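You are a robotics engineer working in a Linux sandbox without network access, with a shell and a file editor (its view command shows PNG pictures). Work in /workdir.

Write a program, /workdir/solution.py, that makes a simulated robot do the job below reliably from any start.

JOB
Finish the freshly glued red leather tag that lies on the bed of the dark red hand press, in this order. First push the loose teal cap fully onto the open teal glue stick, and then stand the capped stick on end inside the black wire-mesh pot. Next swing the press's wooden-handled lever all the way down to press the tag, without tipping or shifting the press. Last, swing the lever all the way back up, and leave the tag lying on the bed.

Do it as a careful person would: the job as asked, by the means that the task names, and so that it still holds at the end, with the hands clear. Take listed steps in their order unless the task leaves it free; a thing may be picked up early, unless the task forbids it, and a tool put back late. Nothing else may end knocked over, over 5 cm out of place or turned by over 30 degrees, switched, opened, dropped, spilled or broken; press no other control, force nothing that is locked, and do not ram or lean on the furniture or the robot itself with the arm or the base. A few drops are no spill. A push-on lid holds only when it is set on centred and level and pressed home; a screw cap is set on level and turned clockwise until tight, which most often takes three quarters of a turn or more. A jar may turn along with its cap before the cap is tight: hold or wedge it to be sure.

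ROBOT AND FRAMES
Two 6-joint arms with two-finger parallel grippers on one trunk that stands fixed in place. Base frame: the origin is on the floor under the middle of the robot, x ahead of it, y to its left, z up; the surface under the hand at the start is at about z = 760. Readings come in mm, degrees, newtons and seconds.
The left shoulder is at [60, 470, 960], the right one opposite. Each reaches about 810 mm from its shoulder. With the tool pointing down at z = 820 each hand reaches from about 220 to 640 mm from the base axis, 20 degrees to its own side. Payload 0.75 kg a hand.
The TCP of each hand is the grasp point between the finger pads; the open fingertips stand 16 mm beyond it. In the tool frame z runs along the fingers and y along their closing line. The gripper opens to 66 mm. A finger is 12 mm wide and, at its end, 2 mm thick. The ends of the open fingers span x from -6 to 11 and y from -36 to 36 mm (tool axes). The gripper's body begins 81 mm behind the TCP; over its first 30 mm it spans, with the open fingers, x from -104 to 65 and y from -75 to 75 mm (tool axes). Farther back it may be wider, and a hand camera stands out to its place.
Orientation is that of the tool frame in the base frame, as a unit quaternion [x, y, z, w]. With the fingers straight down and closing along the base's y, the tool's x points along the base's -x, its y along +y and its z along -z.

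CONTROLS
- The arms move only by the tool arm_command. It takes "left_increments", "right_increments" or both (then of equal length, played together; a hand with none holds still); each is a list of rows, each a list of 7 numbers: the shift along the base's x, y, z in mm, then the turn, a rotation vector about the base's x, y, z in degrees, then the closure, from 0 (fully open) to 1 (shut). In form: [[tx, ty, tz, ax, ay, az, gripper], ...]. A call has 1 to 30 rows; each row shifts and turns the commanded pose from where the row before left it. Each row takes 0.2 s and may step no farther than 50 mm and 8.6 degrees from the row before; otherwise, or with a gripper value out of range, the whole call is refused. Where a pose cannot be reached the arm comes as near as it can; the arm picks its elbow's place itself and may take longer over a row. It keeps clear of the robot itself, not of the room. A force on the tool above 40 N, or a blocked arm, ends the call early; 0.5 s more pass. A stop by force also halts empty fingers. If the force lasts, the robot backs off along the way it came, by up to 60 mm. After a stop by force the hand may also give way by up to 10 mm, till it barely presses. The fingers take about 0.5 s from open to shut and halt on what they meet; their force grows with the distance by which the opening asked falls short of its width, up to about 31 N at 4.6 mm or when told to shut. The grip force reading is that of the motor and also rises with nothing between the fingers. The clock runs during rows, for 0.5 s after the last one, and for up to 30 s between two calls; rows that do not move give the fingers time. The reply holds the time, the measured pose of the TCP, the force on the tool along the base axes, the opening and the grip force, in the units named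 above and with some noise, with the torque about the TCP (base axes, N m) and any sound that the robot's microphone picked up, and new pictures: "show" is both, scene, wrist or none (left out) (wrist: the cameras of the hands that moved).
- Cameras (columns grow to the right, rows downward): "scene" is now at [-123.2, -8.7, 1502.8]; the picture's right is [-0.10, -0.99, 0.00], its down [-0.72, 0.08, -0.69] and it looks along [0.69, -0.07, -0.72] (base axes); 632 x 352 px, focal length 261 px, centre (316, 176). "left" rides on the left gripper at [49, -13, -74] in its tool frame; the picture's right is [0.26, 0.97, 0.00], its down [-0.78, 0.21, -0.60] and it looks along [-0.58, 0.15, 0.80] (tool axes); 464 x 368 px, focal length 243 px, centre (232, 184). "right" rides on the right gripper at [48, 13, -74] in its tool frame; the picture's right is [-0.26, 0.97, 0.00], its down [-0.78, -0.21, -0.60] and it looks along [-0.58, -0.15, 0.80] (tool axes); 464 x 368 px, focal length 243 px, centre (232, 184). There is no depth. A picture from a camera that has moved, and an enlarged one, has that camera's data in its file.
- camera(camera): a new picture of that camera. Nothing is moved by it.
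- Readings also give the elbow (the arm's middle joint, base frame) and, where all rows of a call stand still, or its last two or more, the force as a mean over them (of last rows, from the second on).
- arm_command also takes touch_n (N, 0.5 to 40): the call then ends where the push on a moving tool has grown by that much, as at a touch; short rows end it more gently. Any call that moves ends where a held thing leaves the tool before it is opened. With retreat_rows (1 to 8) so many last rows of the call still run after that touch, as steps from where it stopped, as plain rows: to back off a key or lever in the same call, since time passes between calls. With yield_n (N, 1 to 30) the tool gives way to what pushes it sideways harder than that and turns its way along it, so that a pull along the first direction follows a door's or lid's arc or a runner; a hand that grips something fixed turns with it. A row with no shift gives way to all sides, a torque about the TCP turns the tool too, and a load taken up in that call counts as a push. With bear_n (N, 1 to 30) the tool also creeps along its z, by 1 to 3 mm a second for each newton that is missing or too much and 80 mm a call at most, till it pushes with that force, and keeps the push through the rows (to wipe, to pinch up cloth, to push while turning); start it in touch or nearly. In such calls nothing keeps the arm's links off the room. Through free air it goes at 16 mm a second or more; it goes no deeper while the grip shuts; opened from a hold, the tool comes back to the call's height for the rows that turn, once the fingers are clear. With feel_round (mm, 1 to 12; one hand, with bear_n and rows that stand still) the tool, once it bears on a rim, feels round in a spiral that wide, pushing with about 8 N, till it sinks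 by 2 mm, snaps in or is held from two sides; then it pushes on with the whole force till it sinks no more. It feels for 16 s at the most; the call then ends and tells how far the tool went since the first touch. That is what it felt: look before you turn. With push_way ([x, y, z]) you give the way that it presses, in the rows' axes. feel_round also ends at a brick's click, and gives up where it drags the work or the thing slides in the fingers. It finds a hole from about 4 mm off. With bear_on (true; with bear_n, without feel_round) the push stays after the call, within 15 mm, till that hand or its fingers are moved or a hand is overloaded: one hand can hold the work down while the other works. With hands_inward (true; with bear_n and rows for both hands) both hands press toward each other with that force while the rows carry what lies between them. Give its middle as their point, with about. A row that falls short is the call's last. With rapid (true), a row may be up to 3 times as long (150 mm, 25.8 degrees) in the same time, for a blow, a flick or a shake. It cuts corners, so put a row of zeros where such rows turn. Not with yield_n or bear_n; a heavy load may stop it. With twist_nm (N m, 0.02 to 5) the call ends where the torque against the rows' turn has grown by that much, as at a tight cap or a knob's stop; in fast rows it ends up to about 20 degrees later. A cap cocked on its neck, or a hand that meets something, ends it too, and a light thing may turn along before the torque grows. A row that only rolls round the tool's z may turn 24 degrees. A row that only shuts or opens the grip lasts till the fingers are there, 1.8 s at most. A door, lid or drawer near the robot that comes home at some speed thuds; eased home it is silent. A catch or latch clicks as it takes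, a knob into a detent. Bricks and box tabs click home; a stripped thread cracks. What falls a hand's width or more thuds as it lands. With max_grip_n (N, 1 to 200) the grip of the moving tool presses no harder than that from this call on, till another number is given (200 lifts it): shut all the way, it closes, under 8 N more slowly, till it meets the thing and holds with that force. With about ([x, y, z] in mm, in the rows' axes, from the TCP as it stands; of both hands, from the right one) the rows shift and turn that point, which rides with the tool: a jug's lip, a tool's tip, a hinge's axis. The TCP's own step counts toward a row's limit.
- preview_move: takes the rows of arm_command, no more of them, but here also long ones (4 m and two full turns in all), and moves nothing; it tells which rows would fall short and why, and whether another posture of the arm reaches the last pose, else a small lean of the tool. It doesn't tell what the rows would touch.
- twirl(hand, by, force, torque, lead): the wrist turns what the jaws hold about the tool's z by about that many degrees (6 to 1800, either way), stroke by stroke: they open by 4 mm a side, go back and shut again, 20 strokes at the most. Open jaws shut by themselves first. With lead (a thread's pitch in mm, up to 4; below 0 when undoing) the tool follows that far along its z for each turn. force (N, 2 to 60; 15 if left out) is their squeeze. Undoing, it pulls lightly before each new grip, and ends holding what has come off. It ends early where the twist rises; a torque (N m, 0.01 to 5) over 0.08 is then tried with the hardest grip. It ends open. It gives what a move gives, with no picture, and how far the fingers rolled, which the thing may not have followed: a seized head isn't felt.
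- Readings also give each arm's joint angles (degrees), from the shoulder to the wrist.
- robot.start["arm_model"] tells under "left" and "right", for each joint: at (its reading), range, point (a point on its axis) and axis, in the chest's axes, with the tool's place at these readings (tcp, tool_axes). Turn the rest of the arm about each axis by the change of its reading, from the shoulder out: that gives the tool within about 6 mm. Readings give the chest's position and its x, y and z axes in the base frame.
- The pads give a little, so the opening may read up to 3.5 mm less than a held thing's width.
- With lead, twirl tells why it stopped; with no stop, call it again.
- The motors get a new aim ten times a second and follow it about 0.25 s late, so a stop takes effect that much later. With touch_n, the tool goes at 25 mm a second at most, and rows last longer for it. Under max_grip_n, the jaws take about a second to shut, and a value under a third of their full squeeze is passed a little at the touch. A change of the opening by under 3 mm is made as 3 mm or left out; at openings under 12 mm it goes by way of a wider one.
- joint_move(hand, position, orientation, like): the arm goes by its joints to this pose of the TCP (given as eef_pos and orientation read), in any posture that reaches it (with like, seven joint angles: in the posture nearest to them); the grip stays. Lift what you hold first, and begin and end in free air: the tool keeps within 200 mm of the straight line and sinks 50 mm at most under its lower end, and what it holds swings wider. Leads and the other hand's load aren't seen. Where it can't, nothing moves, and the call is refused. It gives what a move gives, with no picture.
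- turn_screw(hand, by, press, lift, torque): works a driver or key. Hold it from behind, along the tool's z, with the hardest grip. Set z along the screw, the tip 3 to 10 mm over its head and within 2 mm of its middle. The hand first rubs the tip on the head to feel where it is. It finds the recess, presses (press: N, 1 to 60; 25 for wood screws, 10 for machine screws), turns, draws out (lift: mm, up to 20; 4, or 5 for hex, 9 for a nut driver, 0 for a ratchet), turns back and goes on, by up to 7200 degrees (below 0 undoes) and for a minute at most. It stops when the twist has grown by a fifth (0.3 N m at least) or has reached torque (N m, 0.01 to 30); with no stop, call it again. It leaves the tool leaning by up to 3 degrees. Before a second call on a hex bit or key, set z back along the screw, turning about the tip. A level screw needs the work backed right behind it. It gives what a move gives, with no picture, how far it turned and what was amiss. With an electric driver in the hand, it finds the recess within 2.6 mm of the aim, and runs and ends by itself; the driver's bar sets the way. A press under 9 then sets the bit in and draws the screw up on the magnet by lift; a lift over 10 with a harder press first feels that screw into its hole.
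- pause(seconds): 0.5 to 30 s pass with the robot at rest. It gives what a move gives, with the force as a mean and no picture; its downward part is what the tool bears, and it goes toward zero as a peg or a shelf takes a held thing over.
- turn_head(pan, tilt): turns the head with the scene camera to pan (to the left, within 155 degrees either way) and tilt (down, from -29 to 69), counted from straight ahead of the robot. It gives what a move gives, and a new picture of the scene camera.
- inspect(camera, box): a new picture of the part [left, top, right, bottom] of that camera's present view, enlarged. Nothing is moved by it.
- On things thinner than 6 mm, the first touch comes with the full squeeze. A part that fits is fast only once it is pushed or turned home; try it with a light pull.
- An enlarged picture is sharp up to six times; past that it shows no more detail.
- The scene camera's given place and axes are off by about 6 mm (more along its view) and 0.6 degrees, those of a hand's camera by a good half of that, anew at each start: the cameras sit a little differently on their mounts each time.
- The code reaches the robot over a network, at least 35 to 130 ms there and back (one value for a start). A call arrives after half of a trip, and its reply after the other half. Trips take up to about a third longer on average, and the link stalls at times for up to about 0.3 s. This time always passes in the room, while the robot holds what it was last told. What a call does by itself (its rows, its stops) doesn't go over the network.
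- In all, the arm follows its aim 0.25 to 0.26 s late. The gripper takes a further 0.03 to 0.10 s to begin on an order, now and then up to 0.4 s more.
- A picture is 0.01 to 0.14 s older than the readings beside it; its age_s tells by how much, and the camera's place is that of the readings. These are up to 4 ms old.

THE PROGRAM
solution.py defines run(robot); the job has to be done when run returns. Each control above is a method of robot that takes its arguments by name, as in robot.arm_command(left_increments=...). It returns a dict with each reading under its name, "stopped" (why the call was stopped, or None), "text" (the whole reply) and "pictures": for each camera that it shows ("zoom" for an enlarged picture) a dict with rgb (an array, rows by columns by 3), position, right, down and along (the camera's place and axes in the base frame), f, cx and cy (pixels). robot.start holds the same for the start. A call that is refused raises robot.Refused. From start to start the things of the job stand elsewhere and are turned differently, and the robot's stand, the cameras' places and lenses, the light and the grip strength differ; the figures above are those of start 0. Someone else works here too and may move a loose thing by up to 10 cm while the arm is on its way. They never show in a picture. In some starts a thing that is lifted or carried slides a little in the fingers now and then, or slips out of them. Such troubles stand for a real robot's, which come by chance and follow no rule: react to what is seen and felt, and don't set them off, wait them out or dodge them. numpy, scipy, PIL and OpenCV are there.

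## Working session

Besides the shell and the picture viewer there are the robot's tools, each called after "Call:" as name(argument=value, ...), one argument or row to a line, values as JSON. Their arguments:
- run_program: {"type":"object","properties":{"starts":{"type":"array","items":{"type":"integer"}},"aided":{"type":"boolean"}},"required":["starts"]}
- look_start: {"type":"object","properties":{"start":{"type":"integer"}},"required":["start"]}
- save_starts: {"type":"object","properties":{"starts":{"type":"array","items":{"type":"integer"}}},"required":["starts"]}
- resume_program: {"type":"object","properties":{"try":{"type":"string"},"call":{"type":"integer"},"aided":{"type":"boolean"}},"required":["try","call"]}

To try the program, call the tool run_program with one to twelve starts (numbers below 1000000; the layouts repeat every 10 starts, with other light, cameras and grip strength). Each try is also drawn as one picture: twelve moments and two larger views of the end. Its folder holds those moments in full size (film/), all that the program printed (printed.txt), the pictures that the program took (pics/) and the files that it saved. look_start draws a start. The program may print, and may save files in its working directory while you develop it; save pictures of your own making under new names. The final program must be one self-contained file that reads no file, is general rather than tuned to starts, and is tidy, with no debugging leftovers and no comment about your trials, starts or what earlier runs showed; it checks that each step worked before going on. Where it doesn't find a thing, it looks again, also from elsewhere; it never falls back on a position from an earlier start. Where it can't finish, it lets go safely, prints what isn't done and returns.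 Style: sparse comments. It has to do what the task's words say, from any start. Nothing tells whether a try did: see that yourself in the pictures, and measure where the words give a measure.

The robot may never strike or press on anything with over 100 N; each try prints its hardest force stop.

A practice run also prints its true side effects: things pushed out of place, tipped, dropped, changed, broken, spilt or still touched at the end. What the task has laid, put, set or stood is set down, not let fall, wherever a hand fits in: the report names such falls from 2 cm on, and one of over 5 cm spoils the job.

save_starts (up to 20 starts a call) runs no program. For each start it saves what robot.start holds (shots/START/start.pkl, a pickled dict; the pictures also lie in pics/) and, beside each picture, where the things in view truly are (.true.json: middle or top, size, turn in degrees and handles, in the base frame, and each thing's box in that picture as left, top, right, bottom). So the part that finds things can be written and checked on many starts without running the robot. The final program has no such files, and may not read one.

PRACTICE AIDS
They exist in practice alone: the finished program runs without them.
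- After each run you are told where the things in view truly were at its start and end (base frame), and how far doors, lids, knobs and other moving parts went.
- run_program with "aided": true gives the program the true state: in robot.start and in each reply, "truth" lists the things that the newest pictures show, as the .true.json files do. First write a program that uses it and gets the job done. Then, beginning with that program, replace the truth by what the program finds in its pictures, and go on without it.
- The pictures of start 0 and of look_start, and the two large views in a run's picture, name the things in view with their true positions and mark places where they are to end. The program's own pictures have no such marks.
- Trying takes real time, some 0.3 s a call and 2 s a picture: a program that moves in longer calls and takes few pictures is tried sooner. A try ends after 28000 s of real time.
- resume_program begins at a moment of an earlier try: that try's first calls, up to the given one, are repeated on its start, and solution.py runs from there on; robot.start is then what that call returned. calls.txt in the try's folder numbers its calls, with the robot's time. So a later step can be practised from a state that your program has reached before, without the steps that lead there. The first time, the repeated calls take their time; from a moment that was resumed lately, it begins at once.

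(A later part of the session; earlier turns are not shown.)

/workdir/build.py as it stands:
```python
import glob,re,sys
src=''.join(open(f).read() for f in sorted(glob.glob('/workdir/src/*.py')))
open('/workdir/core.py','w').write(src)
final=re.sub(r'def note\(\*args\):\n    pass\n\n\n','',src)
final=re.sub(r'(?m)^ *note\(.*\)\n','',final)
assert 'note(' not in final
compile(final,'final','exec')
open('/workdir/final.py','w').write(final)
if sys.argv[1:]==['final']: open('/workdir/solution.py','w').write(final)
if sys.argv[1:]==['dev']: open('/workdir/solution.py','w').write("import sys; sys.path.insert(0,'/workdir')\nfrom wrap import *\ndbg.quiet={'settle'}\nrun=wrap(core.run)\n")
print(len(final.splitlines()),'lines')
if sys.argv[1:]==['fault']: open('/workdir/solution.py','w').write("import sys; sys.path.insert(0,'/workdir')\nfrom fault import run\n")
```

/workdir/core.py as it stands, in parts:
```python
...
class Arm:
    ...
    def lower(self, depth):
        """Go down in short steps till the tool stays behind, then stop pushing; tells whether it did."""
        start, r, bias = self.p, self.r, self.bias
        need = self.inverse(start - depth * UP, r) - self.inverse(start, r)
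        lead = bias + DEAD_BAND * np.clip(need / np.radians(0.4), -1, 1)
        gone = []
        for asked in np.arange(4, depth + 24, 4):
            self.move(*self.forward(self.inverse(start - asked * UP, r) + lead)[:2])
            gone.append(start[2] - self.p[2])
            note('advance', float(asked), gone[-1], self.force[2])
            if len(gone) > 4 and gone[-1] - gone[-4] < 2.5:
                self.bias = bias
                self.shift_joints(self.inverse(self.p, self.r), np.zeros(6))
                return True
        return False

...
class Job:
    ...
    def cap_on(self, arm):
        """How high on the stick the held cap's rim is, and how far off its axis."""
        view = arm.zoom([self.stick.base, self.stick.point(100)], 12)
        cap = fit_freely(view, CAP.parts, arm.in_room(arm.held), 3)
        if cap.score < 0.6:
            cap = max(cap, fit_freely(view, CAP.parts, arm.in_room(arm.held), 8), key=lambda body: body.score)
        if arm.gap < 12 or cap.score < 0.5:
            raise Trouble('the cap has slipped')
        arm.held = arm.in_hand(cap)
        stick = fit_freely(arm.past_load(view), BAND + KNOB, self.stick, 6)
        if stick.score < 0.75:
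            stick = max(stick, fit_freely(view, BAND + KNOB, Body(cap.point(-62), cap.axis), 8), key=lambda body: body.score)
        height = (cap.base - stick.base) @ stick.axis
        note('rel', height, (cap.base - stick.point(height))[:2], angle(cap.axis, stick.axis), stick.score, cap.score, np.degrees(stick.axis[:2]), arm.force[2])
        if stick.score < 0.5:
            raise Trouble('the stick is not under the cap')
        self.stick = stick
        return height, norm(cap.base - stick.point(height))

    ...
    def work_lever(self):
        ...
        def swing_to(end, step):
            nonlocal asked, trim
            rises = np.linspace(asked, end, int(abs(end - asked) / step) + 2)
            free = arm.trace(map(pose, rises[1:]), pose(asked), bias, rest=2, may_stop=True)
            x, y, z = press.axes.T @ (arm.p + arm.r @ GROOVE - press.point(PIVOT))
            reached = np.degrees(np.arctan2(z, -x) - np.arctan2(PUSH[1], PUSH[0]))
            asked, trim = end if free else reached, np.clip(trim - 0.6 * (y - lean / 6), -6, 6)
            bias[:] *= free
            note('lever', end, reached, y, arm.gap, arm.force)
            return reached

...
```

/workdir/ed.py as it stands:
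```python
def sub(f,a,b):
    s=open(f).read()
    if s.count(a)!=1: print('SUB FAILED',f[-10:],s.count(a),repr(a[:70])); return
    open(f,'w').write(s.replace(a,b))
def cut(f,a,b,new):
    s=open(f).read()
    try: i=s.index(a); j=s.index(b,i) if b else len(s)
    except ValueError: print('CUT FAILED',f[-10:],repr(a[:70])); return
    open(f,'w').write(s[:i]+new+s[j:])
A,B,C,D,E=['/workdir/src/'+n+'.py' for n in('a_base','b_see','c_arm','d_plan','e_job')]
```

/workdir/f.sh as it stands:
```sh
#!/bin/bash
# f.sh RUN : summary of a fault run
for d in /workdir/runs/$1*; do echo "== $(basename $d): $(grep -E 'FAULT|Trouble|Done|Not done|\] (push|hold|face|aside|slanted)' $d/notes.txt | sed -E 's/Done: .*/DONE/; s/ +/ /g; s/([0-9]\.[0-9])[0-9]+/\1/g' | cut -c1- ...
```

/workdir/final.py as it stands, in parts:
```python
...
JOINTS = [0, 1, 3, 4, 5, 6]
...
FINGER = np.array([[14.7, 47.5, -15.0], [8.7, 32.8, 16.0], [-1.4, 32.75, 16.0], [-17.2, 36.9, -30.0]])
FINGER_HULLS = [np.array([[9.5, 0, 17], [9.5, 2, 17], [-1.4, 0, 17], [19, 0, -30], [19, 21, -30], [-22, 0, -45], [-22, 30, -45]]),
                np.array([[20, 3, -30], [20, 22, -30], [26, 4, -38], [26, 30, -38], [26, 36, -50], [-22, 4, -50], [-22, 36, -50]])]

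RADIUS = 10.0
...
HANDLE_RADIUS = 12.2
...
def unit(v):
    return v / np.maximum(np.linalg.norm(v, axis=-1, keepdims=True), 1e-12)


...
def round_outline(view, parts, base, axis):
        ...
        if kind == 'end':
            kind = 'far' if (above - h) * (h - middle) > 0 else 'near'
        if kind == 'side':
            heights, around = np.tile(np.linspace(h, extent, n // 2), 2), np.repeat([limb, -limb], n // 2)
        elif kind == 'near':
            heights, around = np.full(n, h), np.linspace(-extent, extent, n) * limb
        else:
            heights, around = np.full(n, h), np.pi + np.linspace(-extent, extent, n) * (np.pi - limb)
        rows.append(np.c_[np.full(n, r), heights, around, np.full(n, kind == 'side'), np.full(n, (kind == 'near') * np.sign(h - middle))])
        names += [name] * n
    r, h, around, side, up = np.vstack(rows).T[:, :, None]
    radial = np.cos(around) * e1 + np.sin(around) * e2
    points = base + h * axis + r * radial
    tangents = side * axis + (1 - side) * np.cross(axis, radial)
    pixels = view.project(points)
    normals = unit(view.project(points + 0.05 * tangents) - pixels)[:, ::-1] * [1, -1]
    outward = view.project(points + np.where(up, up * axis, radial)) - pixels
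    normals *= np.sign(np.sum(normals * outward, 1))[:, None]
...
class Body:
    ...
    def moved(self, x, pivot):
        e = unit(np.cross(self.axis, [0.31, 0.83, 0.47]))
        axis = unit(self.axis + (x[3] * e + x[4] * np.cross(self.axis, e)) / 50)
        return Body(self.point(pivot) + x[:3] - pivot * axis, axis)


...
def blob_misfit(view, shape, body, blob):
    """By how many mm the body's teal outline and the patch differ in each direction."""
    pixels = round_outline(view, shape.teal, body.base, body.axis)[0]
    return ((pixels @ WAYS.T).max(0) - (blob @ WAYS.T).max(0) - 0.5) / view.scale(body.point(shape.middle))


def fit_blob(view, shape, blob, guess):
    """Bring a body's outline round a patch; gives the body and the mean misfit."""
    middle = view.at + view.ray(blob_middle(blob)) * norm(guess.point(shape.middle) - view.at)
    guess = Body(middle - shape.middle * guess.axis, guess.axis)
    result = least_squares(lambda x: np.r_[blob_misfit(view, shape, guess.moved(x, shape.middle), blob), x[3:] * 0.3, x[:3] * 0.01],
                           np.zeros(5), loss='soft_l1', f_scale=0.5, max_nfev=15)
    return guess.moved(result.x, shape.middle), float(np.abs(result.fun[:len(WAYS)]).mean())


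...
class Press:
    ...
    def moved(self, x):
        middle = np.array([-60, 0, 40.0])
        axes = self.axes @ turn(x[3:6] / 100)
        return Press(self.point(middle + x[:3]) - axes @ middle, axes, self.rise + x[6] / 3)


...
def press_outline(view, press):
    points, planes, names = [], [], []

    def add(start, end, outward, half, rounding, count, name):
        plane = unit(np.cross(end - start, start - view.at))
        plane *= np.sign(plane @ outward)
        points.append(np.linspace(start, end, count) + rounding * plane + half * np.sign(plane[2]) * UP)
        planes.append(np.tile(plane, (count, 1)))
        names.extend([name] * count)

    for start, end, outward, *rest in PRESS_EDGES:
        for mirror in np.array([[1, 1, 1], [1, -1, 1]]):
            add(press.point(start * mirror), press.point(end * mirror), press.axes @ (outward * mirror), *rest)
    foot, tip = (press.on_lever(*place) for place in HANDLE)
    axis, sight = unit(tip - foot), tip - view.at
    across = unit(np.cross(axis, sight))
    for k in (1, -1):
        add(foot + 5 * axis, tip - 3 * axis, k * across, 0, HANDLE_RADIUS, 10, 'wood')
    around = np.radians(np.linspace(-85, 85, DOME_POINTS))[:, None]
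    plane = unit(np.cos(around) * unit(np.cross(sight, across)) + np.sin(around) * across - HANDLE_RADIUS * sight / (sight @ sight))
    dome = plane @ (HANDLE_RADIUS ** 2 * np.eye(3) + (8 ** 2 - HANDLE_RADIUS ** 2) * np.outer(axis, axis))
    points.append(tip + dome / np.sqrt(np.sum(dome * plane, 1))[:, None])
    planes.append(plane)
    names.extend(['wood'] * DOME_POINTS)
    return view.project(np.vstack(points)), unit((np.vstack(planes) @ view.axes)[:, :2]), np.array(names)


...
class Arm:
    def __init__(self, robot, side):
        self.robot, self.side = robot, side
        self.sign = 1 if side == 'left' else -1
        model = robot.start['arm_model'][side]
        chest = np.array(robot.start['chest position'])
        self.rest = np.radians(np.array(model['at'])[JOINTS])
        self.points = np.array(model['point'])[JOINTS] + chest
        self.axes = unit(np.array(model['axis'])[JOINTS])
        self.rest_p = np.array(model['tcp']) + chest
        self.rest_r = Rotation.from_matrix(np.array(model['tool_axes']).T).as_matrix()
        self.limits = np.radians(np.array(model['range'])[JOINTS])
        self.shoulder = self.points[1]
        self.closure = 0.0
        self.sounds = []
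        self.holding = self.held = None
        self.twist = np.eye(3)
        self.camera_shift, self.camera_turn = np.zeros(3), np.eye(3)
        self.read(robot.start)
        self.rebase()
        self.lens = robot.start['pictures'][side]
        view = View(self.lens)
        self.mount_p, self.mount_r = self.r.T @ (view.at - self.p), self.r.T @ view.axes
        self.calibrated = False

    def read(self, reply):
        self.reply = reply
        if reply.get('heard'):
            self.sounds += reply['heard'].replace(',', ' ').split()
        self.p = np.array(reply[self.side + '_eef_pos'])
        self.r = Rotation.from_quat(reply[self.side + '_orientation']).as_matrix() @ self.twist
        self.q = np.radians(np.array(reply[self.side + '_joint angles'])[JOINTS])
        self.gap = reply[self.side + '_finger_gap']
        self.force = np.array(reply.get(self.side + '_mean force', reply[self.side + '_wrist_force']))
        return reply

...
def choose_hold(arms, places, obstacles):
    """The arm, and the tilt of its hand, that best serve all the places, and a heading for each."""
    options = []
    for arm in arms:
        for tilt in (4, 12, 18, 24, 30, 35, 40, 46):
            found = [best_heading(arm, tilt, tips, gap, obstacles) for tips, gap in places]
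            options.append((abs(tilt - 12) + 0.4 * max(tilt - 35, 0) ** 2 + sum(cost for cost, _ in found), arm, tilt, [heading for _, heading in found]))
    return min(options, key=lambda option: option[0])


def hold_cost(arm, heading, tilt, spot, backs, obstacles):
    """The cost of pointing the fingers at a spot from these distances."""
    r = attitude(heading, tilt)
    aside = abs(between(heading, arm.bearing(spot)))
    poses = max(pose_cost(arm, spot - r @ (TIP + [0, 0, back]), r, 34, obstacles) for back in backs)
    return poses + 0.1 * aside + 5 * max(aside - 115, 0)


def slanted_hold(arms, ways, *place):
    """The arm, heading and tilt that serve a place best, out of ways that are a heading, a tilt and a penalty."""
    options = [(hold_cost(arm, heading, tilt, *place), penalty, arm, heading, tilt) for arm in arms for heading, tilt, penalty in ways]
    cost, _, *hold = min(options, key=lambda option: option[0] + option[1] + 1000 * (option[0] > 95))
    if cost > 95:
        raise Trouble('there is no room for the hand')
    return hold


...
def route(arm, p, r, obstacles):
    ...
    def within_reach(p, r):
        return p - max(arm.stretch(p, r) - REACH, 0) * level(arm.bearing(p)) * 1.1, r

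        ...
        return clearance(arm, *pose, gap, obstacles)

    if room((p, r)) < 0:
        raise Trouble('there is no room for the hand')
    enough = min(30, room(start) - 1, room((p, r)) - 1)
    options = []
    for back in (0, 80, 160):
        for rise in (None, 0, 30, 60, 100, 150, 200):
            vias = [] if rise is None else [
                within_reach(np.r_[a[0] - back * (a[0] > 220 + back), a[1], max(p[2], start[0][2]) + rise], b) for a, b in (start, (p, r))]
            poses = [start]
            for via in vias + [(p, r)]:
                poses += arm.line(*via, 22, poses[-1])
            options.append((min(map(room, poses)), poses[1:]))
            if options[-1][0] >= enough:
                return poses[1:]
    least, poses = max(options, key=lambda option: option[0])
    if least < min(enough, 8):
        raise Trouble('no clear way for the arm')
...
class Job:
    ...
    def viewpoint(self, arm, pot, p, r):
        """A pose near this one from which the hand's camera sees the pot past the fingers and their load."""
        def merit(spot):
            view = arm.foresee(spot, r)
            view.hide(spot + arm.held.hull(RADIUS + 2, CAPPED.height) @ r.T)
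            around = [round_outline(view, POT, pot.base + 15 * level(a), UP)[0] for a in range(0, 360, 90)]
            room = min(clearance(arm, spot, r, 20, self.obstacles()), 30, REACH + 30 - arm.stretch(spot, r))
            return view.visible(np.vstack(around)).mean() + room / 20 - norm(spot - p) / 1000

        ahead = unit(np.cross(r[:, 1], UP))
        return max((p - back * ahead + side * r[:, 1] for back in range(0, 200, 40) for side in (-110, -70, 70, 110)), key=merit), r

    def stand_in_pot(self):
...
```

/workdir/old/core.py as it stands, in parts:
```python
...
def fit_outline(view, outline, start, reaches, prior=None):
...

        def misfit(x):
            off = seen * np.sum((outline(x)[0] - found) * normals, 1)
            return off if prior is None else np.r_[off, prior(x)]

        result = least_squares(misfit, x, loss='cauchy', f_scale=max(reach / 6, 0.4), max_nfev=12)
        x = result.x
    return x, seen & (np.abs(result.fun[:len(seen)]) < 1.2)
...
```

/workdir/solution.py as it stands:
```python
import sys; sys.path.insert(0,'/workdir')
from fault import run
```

Call:
run_program(
  starts=[239,240,241,242],
)

```text
start 239: the program ran to its end; ended at 430 s after 330 calls; force stops 0; side effects: none; picture: runs/042_start239/film.png
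truly, at the start (base frame, mm): glue stick middle [417.0, -35.0, 797.0], turned 123.0 degrees; tool pot middle [582.0, -33.0, 809.0], turned -3.0 degrees; press lever middle [491.0, 100.0, 902.0], turned to -48.0 degrees (shut -48.0, open 1.0); red leather blank middle [498.0, 100.0, 791.0], turned -90.0 degrees; embossing press middle [467.0, 100.0, 792.0], turned -90.0 degrees; glue cap middle [430.0, -150.0, 770.0], turned -90.0 degrees; torn envelope middle [547.0, -190.0, 782.0], turned -90.0 degrees; purple gem jar middle [542.0, -247.0, 782.0], turned -90.0 degrees
truly, at the end (base frame, mm): glue stick middle [597.0, -22.0, 801.0], turned 134.0 degrees; tool pot middle [579.0, -35.0, 809.0], turned -2.0 degrees; press lever middle [491.0, 100.0, 902.0], turned to -48.0 degrees (shut -48.0, open 1.0); microfibre cloth middle [387.0, 483.0, 763.0], its own corners [[265.0, 609.0, 763.0], [260.0, 370.0, 764.0], [502.0, 363.0, 763.0], [506.0, 602.0, 763.0]], 100% lying open; purple gem jar middle [542.0, -247.0, 782.0], turned -90.0 degrees; gold star snap box middle [557.0, -355.0, 773.0], turned -91.0 degrees; ribbon slide middle [557.0, -302.0, 763.0], turned -90.0 degrees
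truly, parts that move: press lever turns from -48 (shut) to 1 (open) degrees: -48 at the start, -48 to 0.3 on the way, -48 at the end; organiser lid turns from 0 (shut) to 144 (open) degrees: 144.1 at the start, 144.1 to 144.1 on the way, 144.1 at the end

start 240: the program ran to its end; ended at 276 s after 237 calls; force stops 0; side effects: none; picture: runs/042_start240/film.png
truly, at the start (base frame, mm): glue stick middle [470.0, -64.0, 797.0], turned 147.0 degrees; tool pot middle [571.0, -29.0, 809.0], turned 40.0 degrees; press lever middle [491.0, 100.0, 902.0], turned to -48.0 degrees (shut -48.0, open 1.0); glue cap middle [430.0, -150.0, 770.0], turned -90.0 degrees; red leather blank middle [498.0, 100.0, 791.0], turned -90.0 degrees; embossing press middle [467.0, 100.0, 792.0], turned -90.0 degrees; torn envelope middle [547.0, -190.0, 782.0], turned -90.0 degrees; purple gem jar middle [542.0, -247.0, 782.0], turned -90.0 degrees
truly, at the end (base frame, mm): glue stick middle [585.0, -16.0, 801.0], turned 164.0 degrees; tool pot middle [567.0, -29.0, 809.0], turned 39.0 degrees; press lever middle [491.0, 100.0, 902.0], turned to -48.0 degrees (shut -48.0, open 1.0); microfibre cloth middle [387.0, 483.0, 763.0], its own corners [[265.0, 609.0, 763.0], [260.0, 370.0, 764.0], [502.0, 363.0, 763.0], [506.0, 602.0, 763.0]], 100% lying open; purple gem jar middle [542.0, -247.0, 782.0], turned -90.0 degrees; eyelet pot lid middle [549.0, -411.0, 788.0], turned -90.0 degrees; gold star snap box middle [557.0, -355.0, 773.0], turned -91.0 degrees; ribbon slide middle [557.0, -302.0, 763.0], turned -90.0 degrees
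truly, parts that move: press lever turns from -48 (shut) to 1 (open) degrees: -48 at the start, -48 to 0.3 on the way, -48 at the end; teal setter grip slides from 0 (shut) to 40 (open) mm: -0 at the start, -0 to -0 on the way, -0 at the end; red setter grip slides from 0 (shut) to 40 (open) mm: -0 at the start, -0 to -0 on the way, -0 at the end; organiser lid turns from 0 (shut) to 144 (open) degrees: 144.1 at the start, 144.1 to 144.1 on the way, 144.1 at the end

start 241: the program ran to its end; ended at 184 s after 150 calls; force stops 0; side effects: none; picture: runs/042_start241/film.png
truly, at the start (base frame, mm): glue stick middle [336.0, -11.0, 797.0], turned -54.0 degrees; tool pot middle [524.0, -69.0, 809.0], turned -160.0 degrees; press lever middle [491.0, 100.0, 902.0], turned to -48.0 degrees (shut -48.0, open 1.0); glue cap middle [430.0, -150.0, 770.0], turned -90.0 degrees; red leather blank middle [498.0, 100.0, 791.0], turned -90.0 degrees; embossing press middle [467.0, 100.0, 792.0], turned -90.0 degrees; torn envelope middle [547.0, -190.0, 782.0], turned -90.0 degrees; purple gem jar middle [542.0, -247.0, 782.0], turned -90.0 degrees
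truly, at the end (base frame, mm): glue stick middle [534.0, -61.0, 801.0], turned -71.0 degrees; tool pot middle [524.0, -69.0, 809.0], turned -160.0 degrees; press lever middle [491.0, 100.0, 902.0], turned to -48.0 degrees (shut -48.0, open 1.0); microfibre cloth middle [387.0, 483.0, 763.0], its own corners [[265.0, 609.0, 763.0], [260.0, 370.0, 764.0], [502.0, 363.0, 763.0], [506.0, 601.0, 763.0]], 100% lying open; purple gem jar middle [542.0, -247.0, 782.0], turned -90.0 degrees; gold star snap box middle [557.0, -355.0, 773.0], turned -91.0 degrees
truly, parts that move: press lever turns from -48 (shut) to 1 (open) degrees: -48 at the start, -48 to 0.3 on the way, -48 at the end; organiser lid turns from 0 (shut) to 144 (open) degrees: 144.1 at the start, 144.1 to 144.1 on the way, 144.1 at the end; red setter grip slides from 0 (shut) to 40 (open) mm: -0 at the start, -0 to -0 on the way, -0 at the end

start 242: the program ran to its end; ended at 158 s after 125 calls; force stops 0; side effects: none; picture: runs/042_start242/film.png
truly, at the start (base frame, mm): glue stick middle [478.0, -99.0, 797.0], turned -105.0 degrees; tool pot middle [566.0, -23.0, 809.0], turned -150.0 degrees; press lever middle [491.0, 100.0, 902.0], turned to -48.0 degrees (shut -48.0, open 1.0); glue cap middle [430.0, -150.0, 770.0], turned -90.0 degrees; red leather blank middle [498.0, 100.0, 791.0], turned -90.0 degrees; embossing press middle [467.0, 100.0, 792.0], turned -90.0 degrees; torn envelope middle [547.0, -190.0, 782.0], turned -90.0 degrees; purple gem jar middle [542.0, -247.0, 782.0], turned -90.0 degrees; topaz gem jar middle [562.0, -247.0, 782.0], turned -90.0 degrees
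truly, at the end (base frame, mm): glue stick middle [580.0, -9.0, 801.0], turned -100.0 degrees; tool pot middle [566.0, -23.0, 809.0], turned -150.0 degrees; press lever middle [491.0, 100.0, 902.0], turned to -48.0 degrees (shut -48.0, open 1.0); microfibre cloth middle [387.0, 483.0, 763.0], its own corners [[265.0, 609.0, 763.0], [260.0, 370.0, 764.0], [502.0, 363.0, 763.0], [506.0, 601.0, 763.0]], 100% lying open; eyelet pot lid middle [549.0, -411.0, 788.0], turned -90.0 degrees; purple gem jar middle [542.0, -247.0, 782.0], turned -90.0 degrees; gold star snap box middle [557.0, -355.0, 773.0], turned -91.0 degrees; ribbon slide middle [557.0, -302.0, 763.0], turned -90.0 degrees; topaz gem jar middle [562.0, -247.0, 782.0], turned -90.0 degrees
truly, parts that move: press lever turns from -48 (shut) to 1 (open) degrees: -48 at the start, -48 to 0.3 on the way, -48 at the end; teal setter grip slides from 0 (shut) to 40 (open) mm: -0 at the start, -0 to -0 on the way, -0 at the end; organiser lid turns from 0 (shut) to 144 (open) degrees: 144.1 at the start, 144.1 to 144.1 on the way, 144.1 at the end
```

```bash
cd /workdir && ./f.sh 042 90; grep -h -E 'in pot' runs/042_start242/notes.txt | tail -5
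```

```text
== 042_start239: [8] hold right 12 41.2|[12] face 0.3 28.8|FAULT drop ['drop', 'cap', 999, 1.0, [0, 0, 0, 0, 0, 0]] [420.4, -37.5, 863.1]|Trouble: the right arm was stopped.|[43] hold right 12 50.9|[58] aside [ 440. -175. 760.] 0 12.0 0.1|[85] hold right 30 62.7|[89] face 10.6 44.8|[89] slanted right [90 40] 3|[106] aside [320. -70. 760.] -45 -38.0 17.5|[133] slanted right [60 10] 0|[136] slanted right [10.2 30. ] 4|[140] face 1.4 49.8|[140] slanted right [10.2 40. ] 4|[158] aside [ 320. -140. 760.] 15 -38.0 19.6|[183] hold right 12 53.0|[187] face 0.3 28.6|[220] push 12 []|[226] push 14 []|[231] push 17 ['snap']|[241] hold right 40 18.8|DONE|
== 042_start240: [8] hold right 12 38.7|[12] face 0.9 26.0|FAULT drop ['drop', 'cap', 999, 0.0, [0, 0, 0, 0, 0, 0]] [472.1, -71.0, 854.9]|Trouble: the right arm was stopped.|[55] hold right 12 41.7|[72] aside [320. -70. 760.] 0 11.6 0.5|[100] hold right 12 44.7|[104] face 0.7 25.1|[139] push 12 ['snap']|[149] hold right 40 35.8|DONE|
== 042_start241: [8] hold right 12 30.4|[12] face 0.4 29.9|[43] push 12 ['snap']|[53] hold right 24 58.5|DONE|
== 042_start242: [8] hold right 12 39.6|[12] face 0.5 22.6|[52] push 12 ['snap']|[62] hold right 40 50.4|FAULT drop ['drop', 'capped stick', 999, 0.0, [0, 0, 0, 0, 0, 0]] [535.3, -46.6, 955.3]|Trouble: the right arm was stopped.|DONE|
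[95] in pot [589.55  -2.53 780.78] 0.78 [0.6  1.   0.29 0.88 1.   1.   0.83]
[125] in pot [590.11  -2.53 780.29] 0.78 [0.6  1.   0.29 0.88 1.   1.   0.83]
```

```bash
cd /workdir && cat > v/unused.py <<'E'
import ast,re,collections
src=open('/workdir/final.py').read(); t=ast.parse(src)
words=collections.Counter(re.findall(r'[A-Za-z_]\w*',src))
for n in ast.walk(t):
    if isinstance(n,(ast.FunctionDef,ast.ClassDef)) and words[n.name]<2 and not n.name.startswith('__'): print('unused def',n.name)
for n in t.body:
    if isinstance(n,ast.Assign):
        for x in ast.walk(n.targets[0]):
            if isinstance(x,ast.Name) and words[x.id]<2: print('unused const',x.id)
for f in ast.walk(t):
    if isinstance(f,ast.FunctionDef):
        st={x.id for x in ast.walk(f) if isinstance(x,ast.Name) and isinstance(x.ctx,ast.Store)}|{a.arg for a in f.args.args}
        ld={x.id for x in ast.walk(f) if isinstance(x,ast.Name) and isinstance(x.ctx,ast.Load)}
        if st-ld-{'_','self'}: print('unused local',f.name,st-ld-{'_','self'})
attrs=collections.defaultdict(set)
for x in ast.walk(t):
    if isinstance(x,ast.Attribute): attrs[x.attr].add(type(x.ctx).__name__)
print('write-only attrs',[a for a,c in attrs.items() if c=={'Store'}])
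print('long lines',[(i+1,len(l)) for i,l in enumerate(src.splitlines()) if len(l)>130])
print('triple blank',[i for i,m in enumerate(re.finditer(r'\n\n\n\n',src))])
E
python3 v/unused.py; tail -c 300 final.py | cat -A | tail -3; grep -n -B3 -A2 '^# ---' final.py | head -70
```

```text
unused def run
write-only attrs ['limits', 'force']
long lines [(17, 131), (203, 138), (377, 132), (520, 132), (901, 154), (915, 135), (959, 139), (1381, 132), (1505, 131)]
triple blank [0]
    if job.press and job.press.tag < 0.5:$
        faults.append('the tag does not lie on the bed')$
    print('Not done: ' + '; '.join(faults) + '.' if faults else 'Done: the capped stick stands in the pot and the tag is pressed.')$
36-    """A step did not work out."""
37-
38-
39:# ---------------------------------------------------------------- geometry
40-
41-def unit(v):
--
80-    return turn(UP * np.radians(heading)) @ turn([0, -np.radians(tilt), 0]) @ np.diag([-1.0, 1.0, -1.0])
81-
82-
83:# ---------------------------------------------------------------- pictures
84-
85-class View:
--
310-    return best
311-
312-
313:# ---------------------------------------------------------------- the things
314-
315-class Shape:
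--
562-    return press if press.score > 0.55 else None
563-
564-
565:# ---------------------------------------------------------------- arms
566-
567-def finger_outline(view, place):
--
834-    return [int(round(v)) for v in (*(middle - half), *(middle + half))]
835-
836-
837:# ---------------------------------------------------------------- ways for the arms
838-
839-def cylinder_distance(points, body, radius, height):
--
971-
972-
973-
974:# ---------------------------------------------------------------- the job
975-
976-HEAD_LOOKS = [(0, 50, (260, 700), (-300, 300)), (-20, 48, (200, 800), (-520, 60)), (20, 48, (200, 800), (-60, 520))]
```

```bash
cd /workdir && cat > v/e1.py <<'E'
import sys; sys.path.insert(0,'/workdir')
from ed import *
sub(C,"        self.limits = np.radians(np.array(model['range'])[JOINTS])\n","")
sub(C,"        self.force = np.array(reply.get(self.side + '_mean force', reply[self.side + '_wrist_force']))\n","")
sub(C,", gone[-1], self.force[2])",", gone[-1])")
sub(E,", np.degrees(stick.axis[:2]), arm.force[2])",", np.degrees(stick.axis[:2]))")
sub(E,"y, arm.gap, arm.force)","y, arm.gap)")
sub(A,"""FINGER_HULLS = [np.array([[9.5, 0, 17], [9.5, 2, 17], [-1.4, 0, 17], [19, 0, -30], [19, 21, -30], [-22, 0, -45], [-22, 30, -45]]),
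                np.array([[20, 3, -30], [20, 22, -30], [26, 4, -38], [26, 30, -38], [26, 36, -50], [-22, 4, -50], [-22, 36, -50]])]
""","""FINGER_HULLS = np.array([
    [[9.5, 0, 17], [9.5, 2, 17], [-1.4, 0, 17], [19, 0, -30], [19, 21, -30], [-22, 0, -45], [-22, 30, -45]],
    [[20, 3, -30], [20, 22, -30], [26, 4, -38], [26, 30, -38], [26, 36, -50], [-22, 4, -50], [-22, 36, -50]]])
""")
sub(A,"""        rows.append(np.c_[np.full(n, r), heights, around, np.full(n, kind == 'side'), np.full(n, (kind == 'near') * np.sign(h - middle))])
""","""        up = (kind == 'near') * np.sign(h - middle)
        rows.append(np.c_[np.full(n, r), heights, around, np.full(n, kind == 'side'), np.full(n, up)])
""")
sub(B,"""    result = least_squares(lambda x: np.r_[blob_misfit(view, shape, guess.moved(x, shape.middle), blob), x[3:] * 0.3, x[:3] * 0.01],
                           np.zeros(5), loss='soft_l1', f_scale=0.5, max_nfev=15)
""","""
    def misfit(x):
        return np.r_[blob_misfit(view, shape, guess.moved(x, shape.middle), blob), x[3:] * 0.3, x[:3] * 0.01]

    result = least_squares(misfit, np.zeros(5), loss='soft_l1', f_scale=0.5, max_nfev=15)
""")
sub(B,"""    plane = unit(np.cos(around) * unit(np.cross(sight, across)) + np.sin(around) * across - HANDLE_RADIUS * sight / (sight @ sight))
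""","""    plane = np.cos(around) * unit(np.cross(sight, across)) + np.sin(around) * across
    plane = unit(plane - HANDLE_RADIUS * sight / (sight @ sight))
""")
sub(D,"""            options.append((abs(tilt - 12) + 0.4 * max(tilt - 35, 0) ** 2 + sum(cost for cost, _ in found), arm, tilt, [heading for _, heading in found]))
""","""            costs, headings = zip(*found)
            options.append((abs(tilt - 12) + 0.4 * max(tilt - 35, 0) ** 2 + sum(costs), arm, tilt, headings))
""")
sub(D,"""    options = [(hold_cost(arm, heading, tilt, *place), penalty, arm, heading, tilt) for arm in arms for heading, tilt, penalty in ways]
""","""    options = [(hold_cost(arm, heading, tilt, *place), penalty, arm, heading, tilt)
               for arm in arms for heading, tilt, penalty in ways]
""")
sub(D,"""            vias = [] if rise is None else [
                within_reach(np.r_[a[0] - back * (a[0] > 220 + back), a[1], max(p[2], start[0][2]) + rise], b) for a, b in (start, (p, r))]
""","""            vias = [within_reach(np.r_[a[0] - back * (a[0] > 220 + back), a[1], max(p[2], start[0][2]) + rise], b)
                    for a, b in (start, (p, r)) if rise is not None]
""")
sub(E,"""        return max((p - back * ahead + side * r[:, 1] for back in range(0, 200, 40) for side in (-110, -70, 70, 110)), key=merit), r
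""","""        spots = [p - back * ahead + side * r[:, 1] for back in range(0, 200, 40) for side in (-110, -70, 70, 110)]
        return max(spots, key=merit), r
""")
sub(E,"""    print('Not done: ' + '; '.join(faults) + '.' if faults else 'Done: the capped stick stands in the pot and the tag is pressed.')
""","""    if faults:
        print('Not done: ' + '; '.join(faults) + '.')
    else:
        print('Done: the capped stick stands in the pot and the tag is pressed.')
""")
s=open(D).read().rstrip('\n')+'\n'; open(D,'w').write(s)
E
python3 v/e1.py && python3 build.py && python3 v/unused.py; grep -n '#' final.py | grep -v '^[0-9]*:# ---'
```

```text
1513 lines
unused def run
write-only attrs []
long lines []
triple blank []
492:# Edges of the press's left half: start, end, outward, half height, rounding, count, channel. The tag's comes first.
995:    # ------------------------------------------------------------ getting about
1013:    # ------------------------------------------------------------ finding things
1101:    # ------------------------------------------------------------ taking and setting down
1267:    # ------------------------------------------------------------ the cap
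1305:        r = turn(r[:, 1] * np.radians(angle(-r[:, 2], UP) / 6)) @ r  # the wrist gives by this much under a push
1373:    # ------------------------------------------------------------ the pot
1423:    # ------------------------------------------------------------ the lever
1473:    # ------------------------------------------------------------ the order of the steps
```

```bash
cd /workdir && python3 build.py final && rm -rf v/src_043 && cp -r src v/src_043 && cp final.py v/final_043.py && head -12 solution.py
```

```text
1513 lines
"""Cap the glue stick, stand it in the mesh pot, then work the press lever down and up."""
import cv2
import numpy as np
from scipy.optimize import least_squares
from scipy.spatial.transform import Rotation

UP = np.array([0.0, 0.0, 1.0])
TABLE = 760.0
JOINTS = [0, 1, 3, 4, 5, 6]
DEAD_BAND = np.radians([0.12, 1.0, 0.35, 0.3, 0.3, 0.4])
REACH = 592.0
OPENING = 66.0
```

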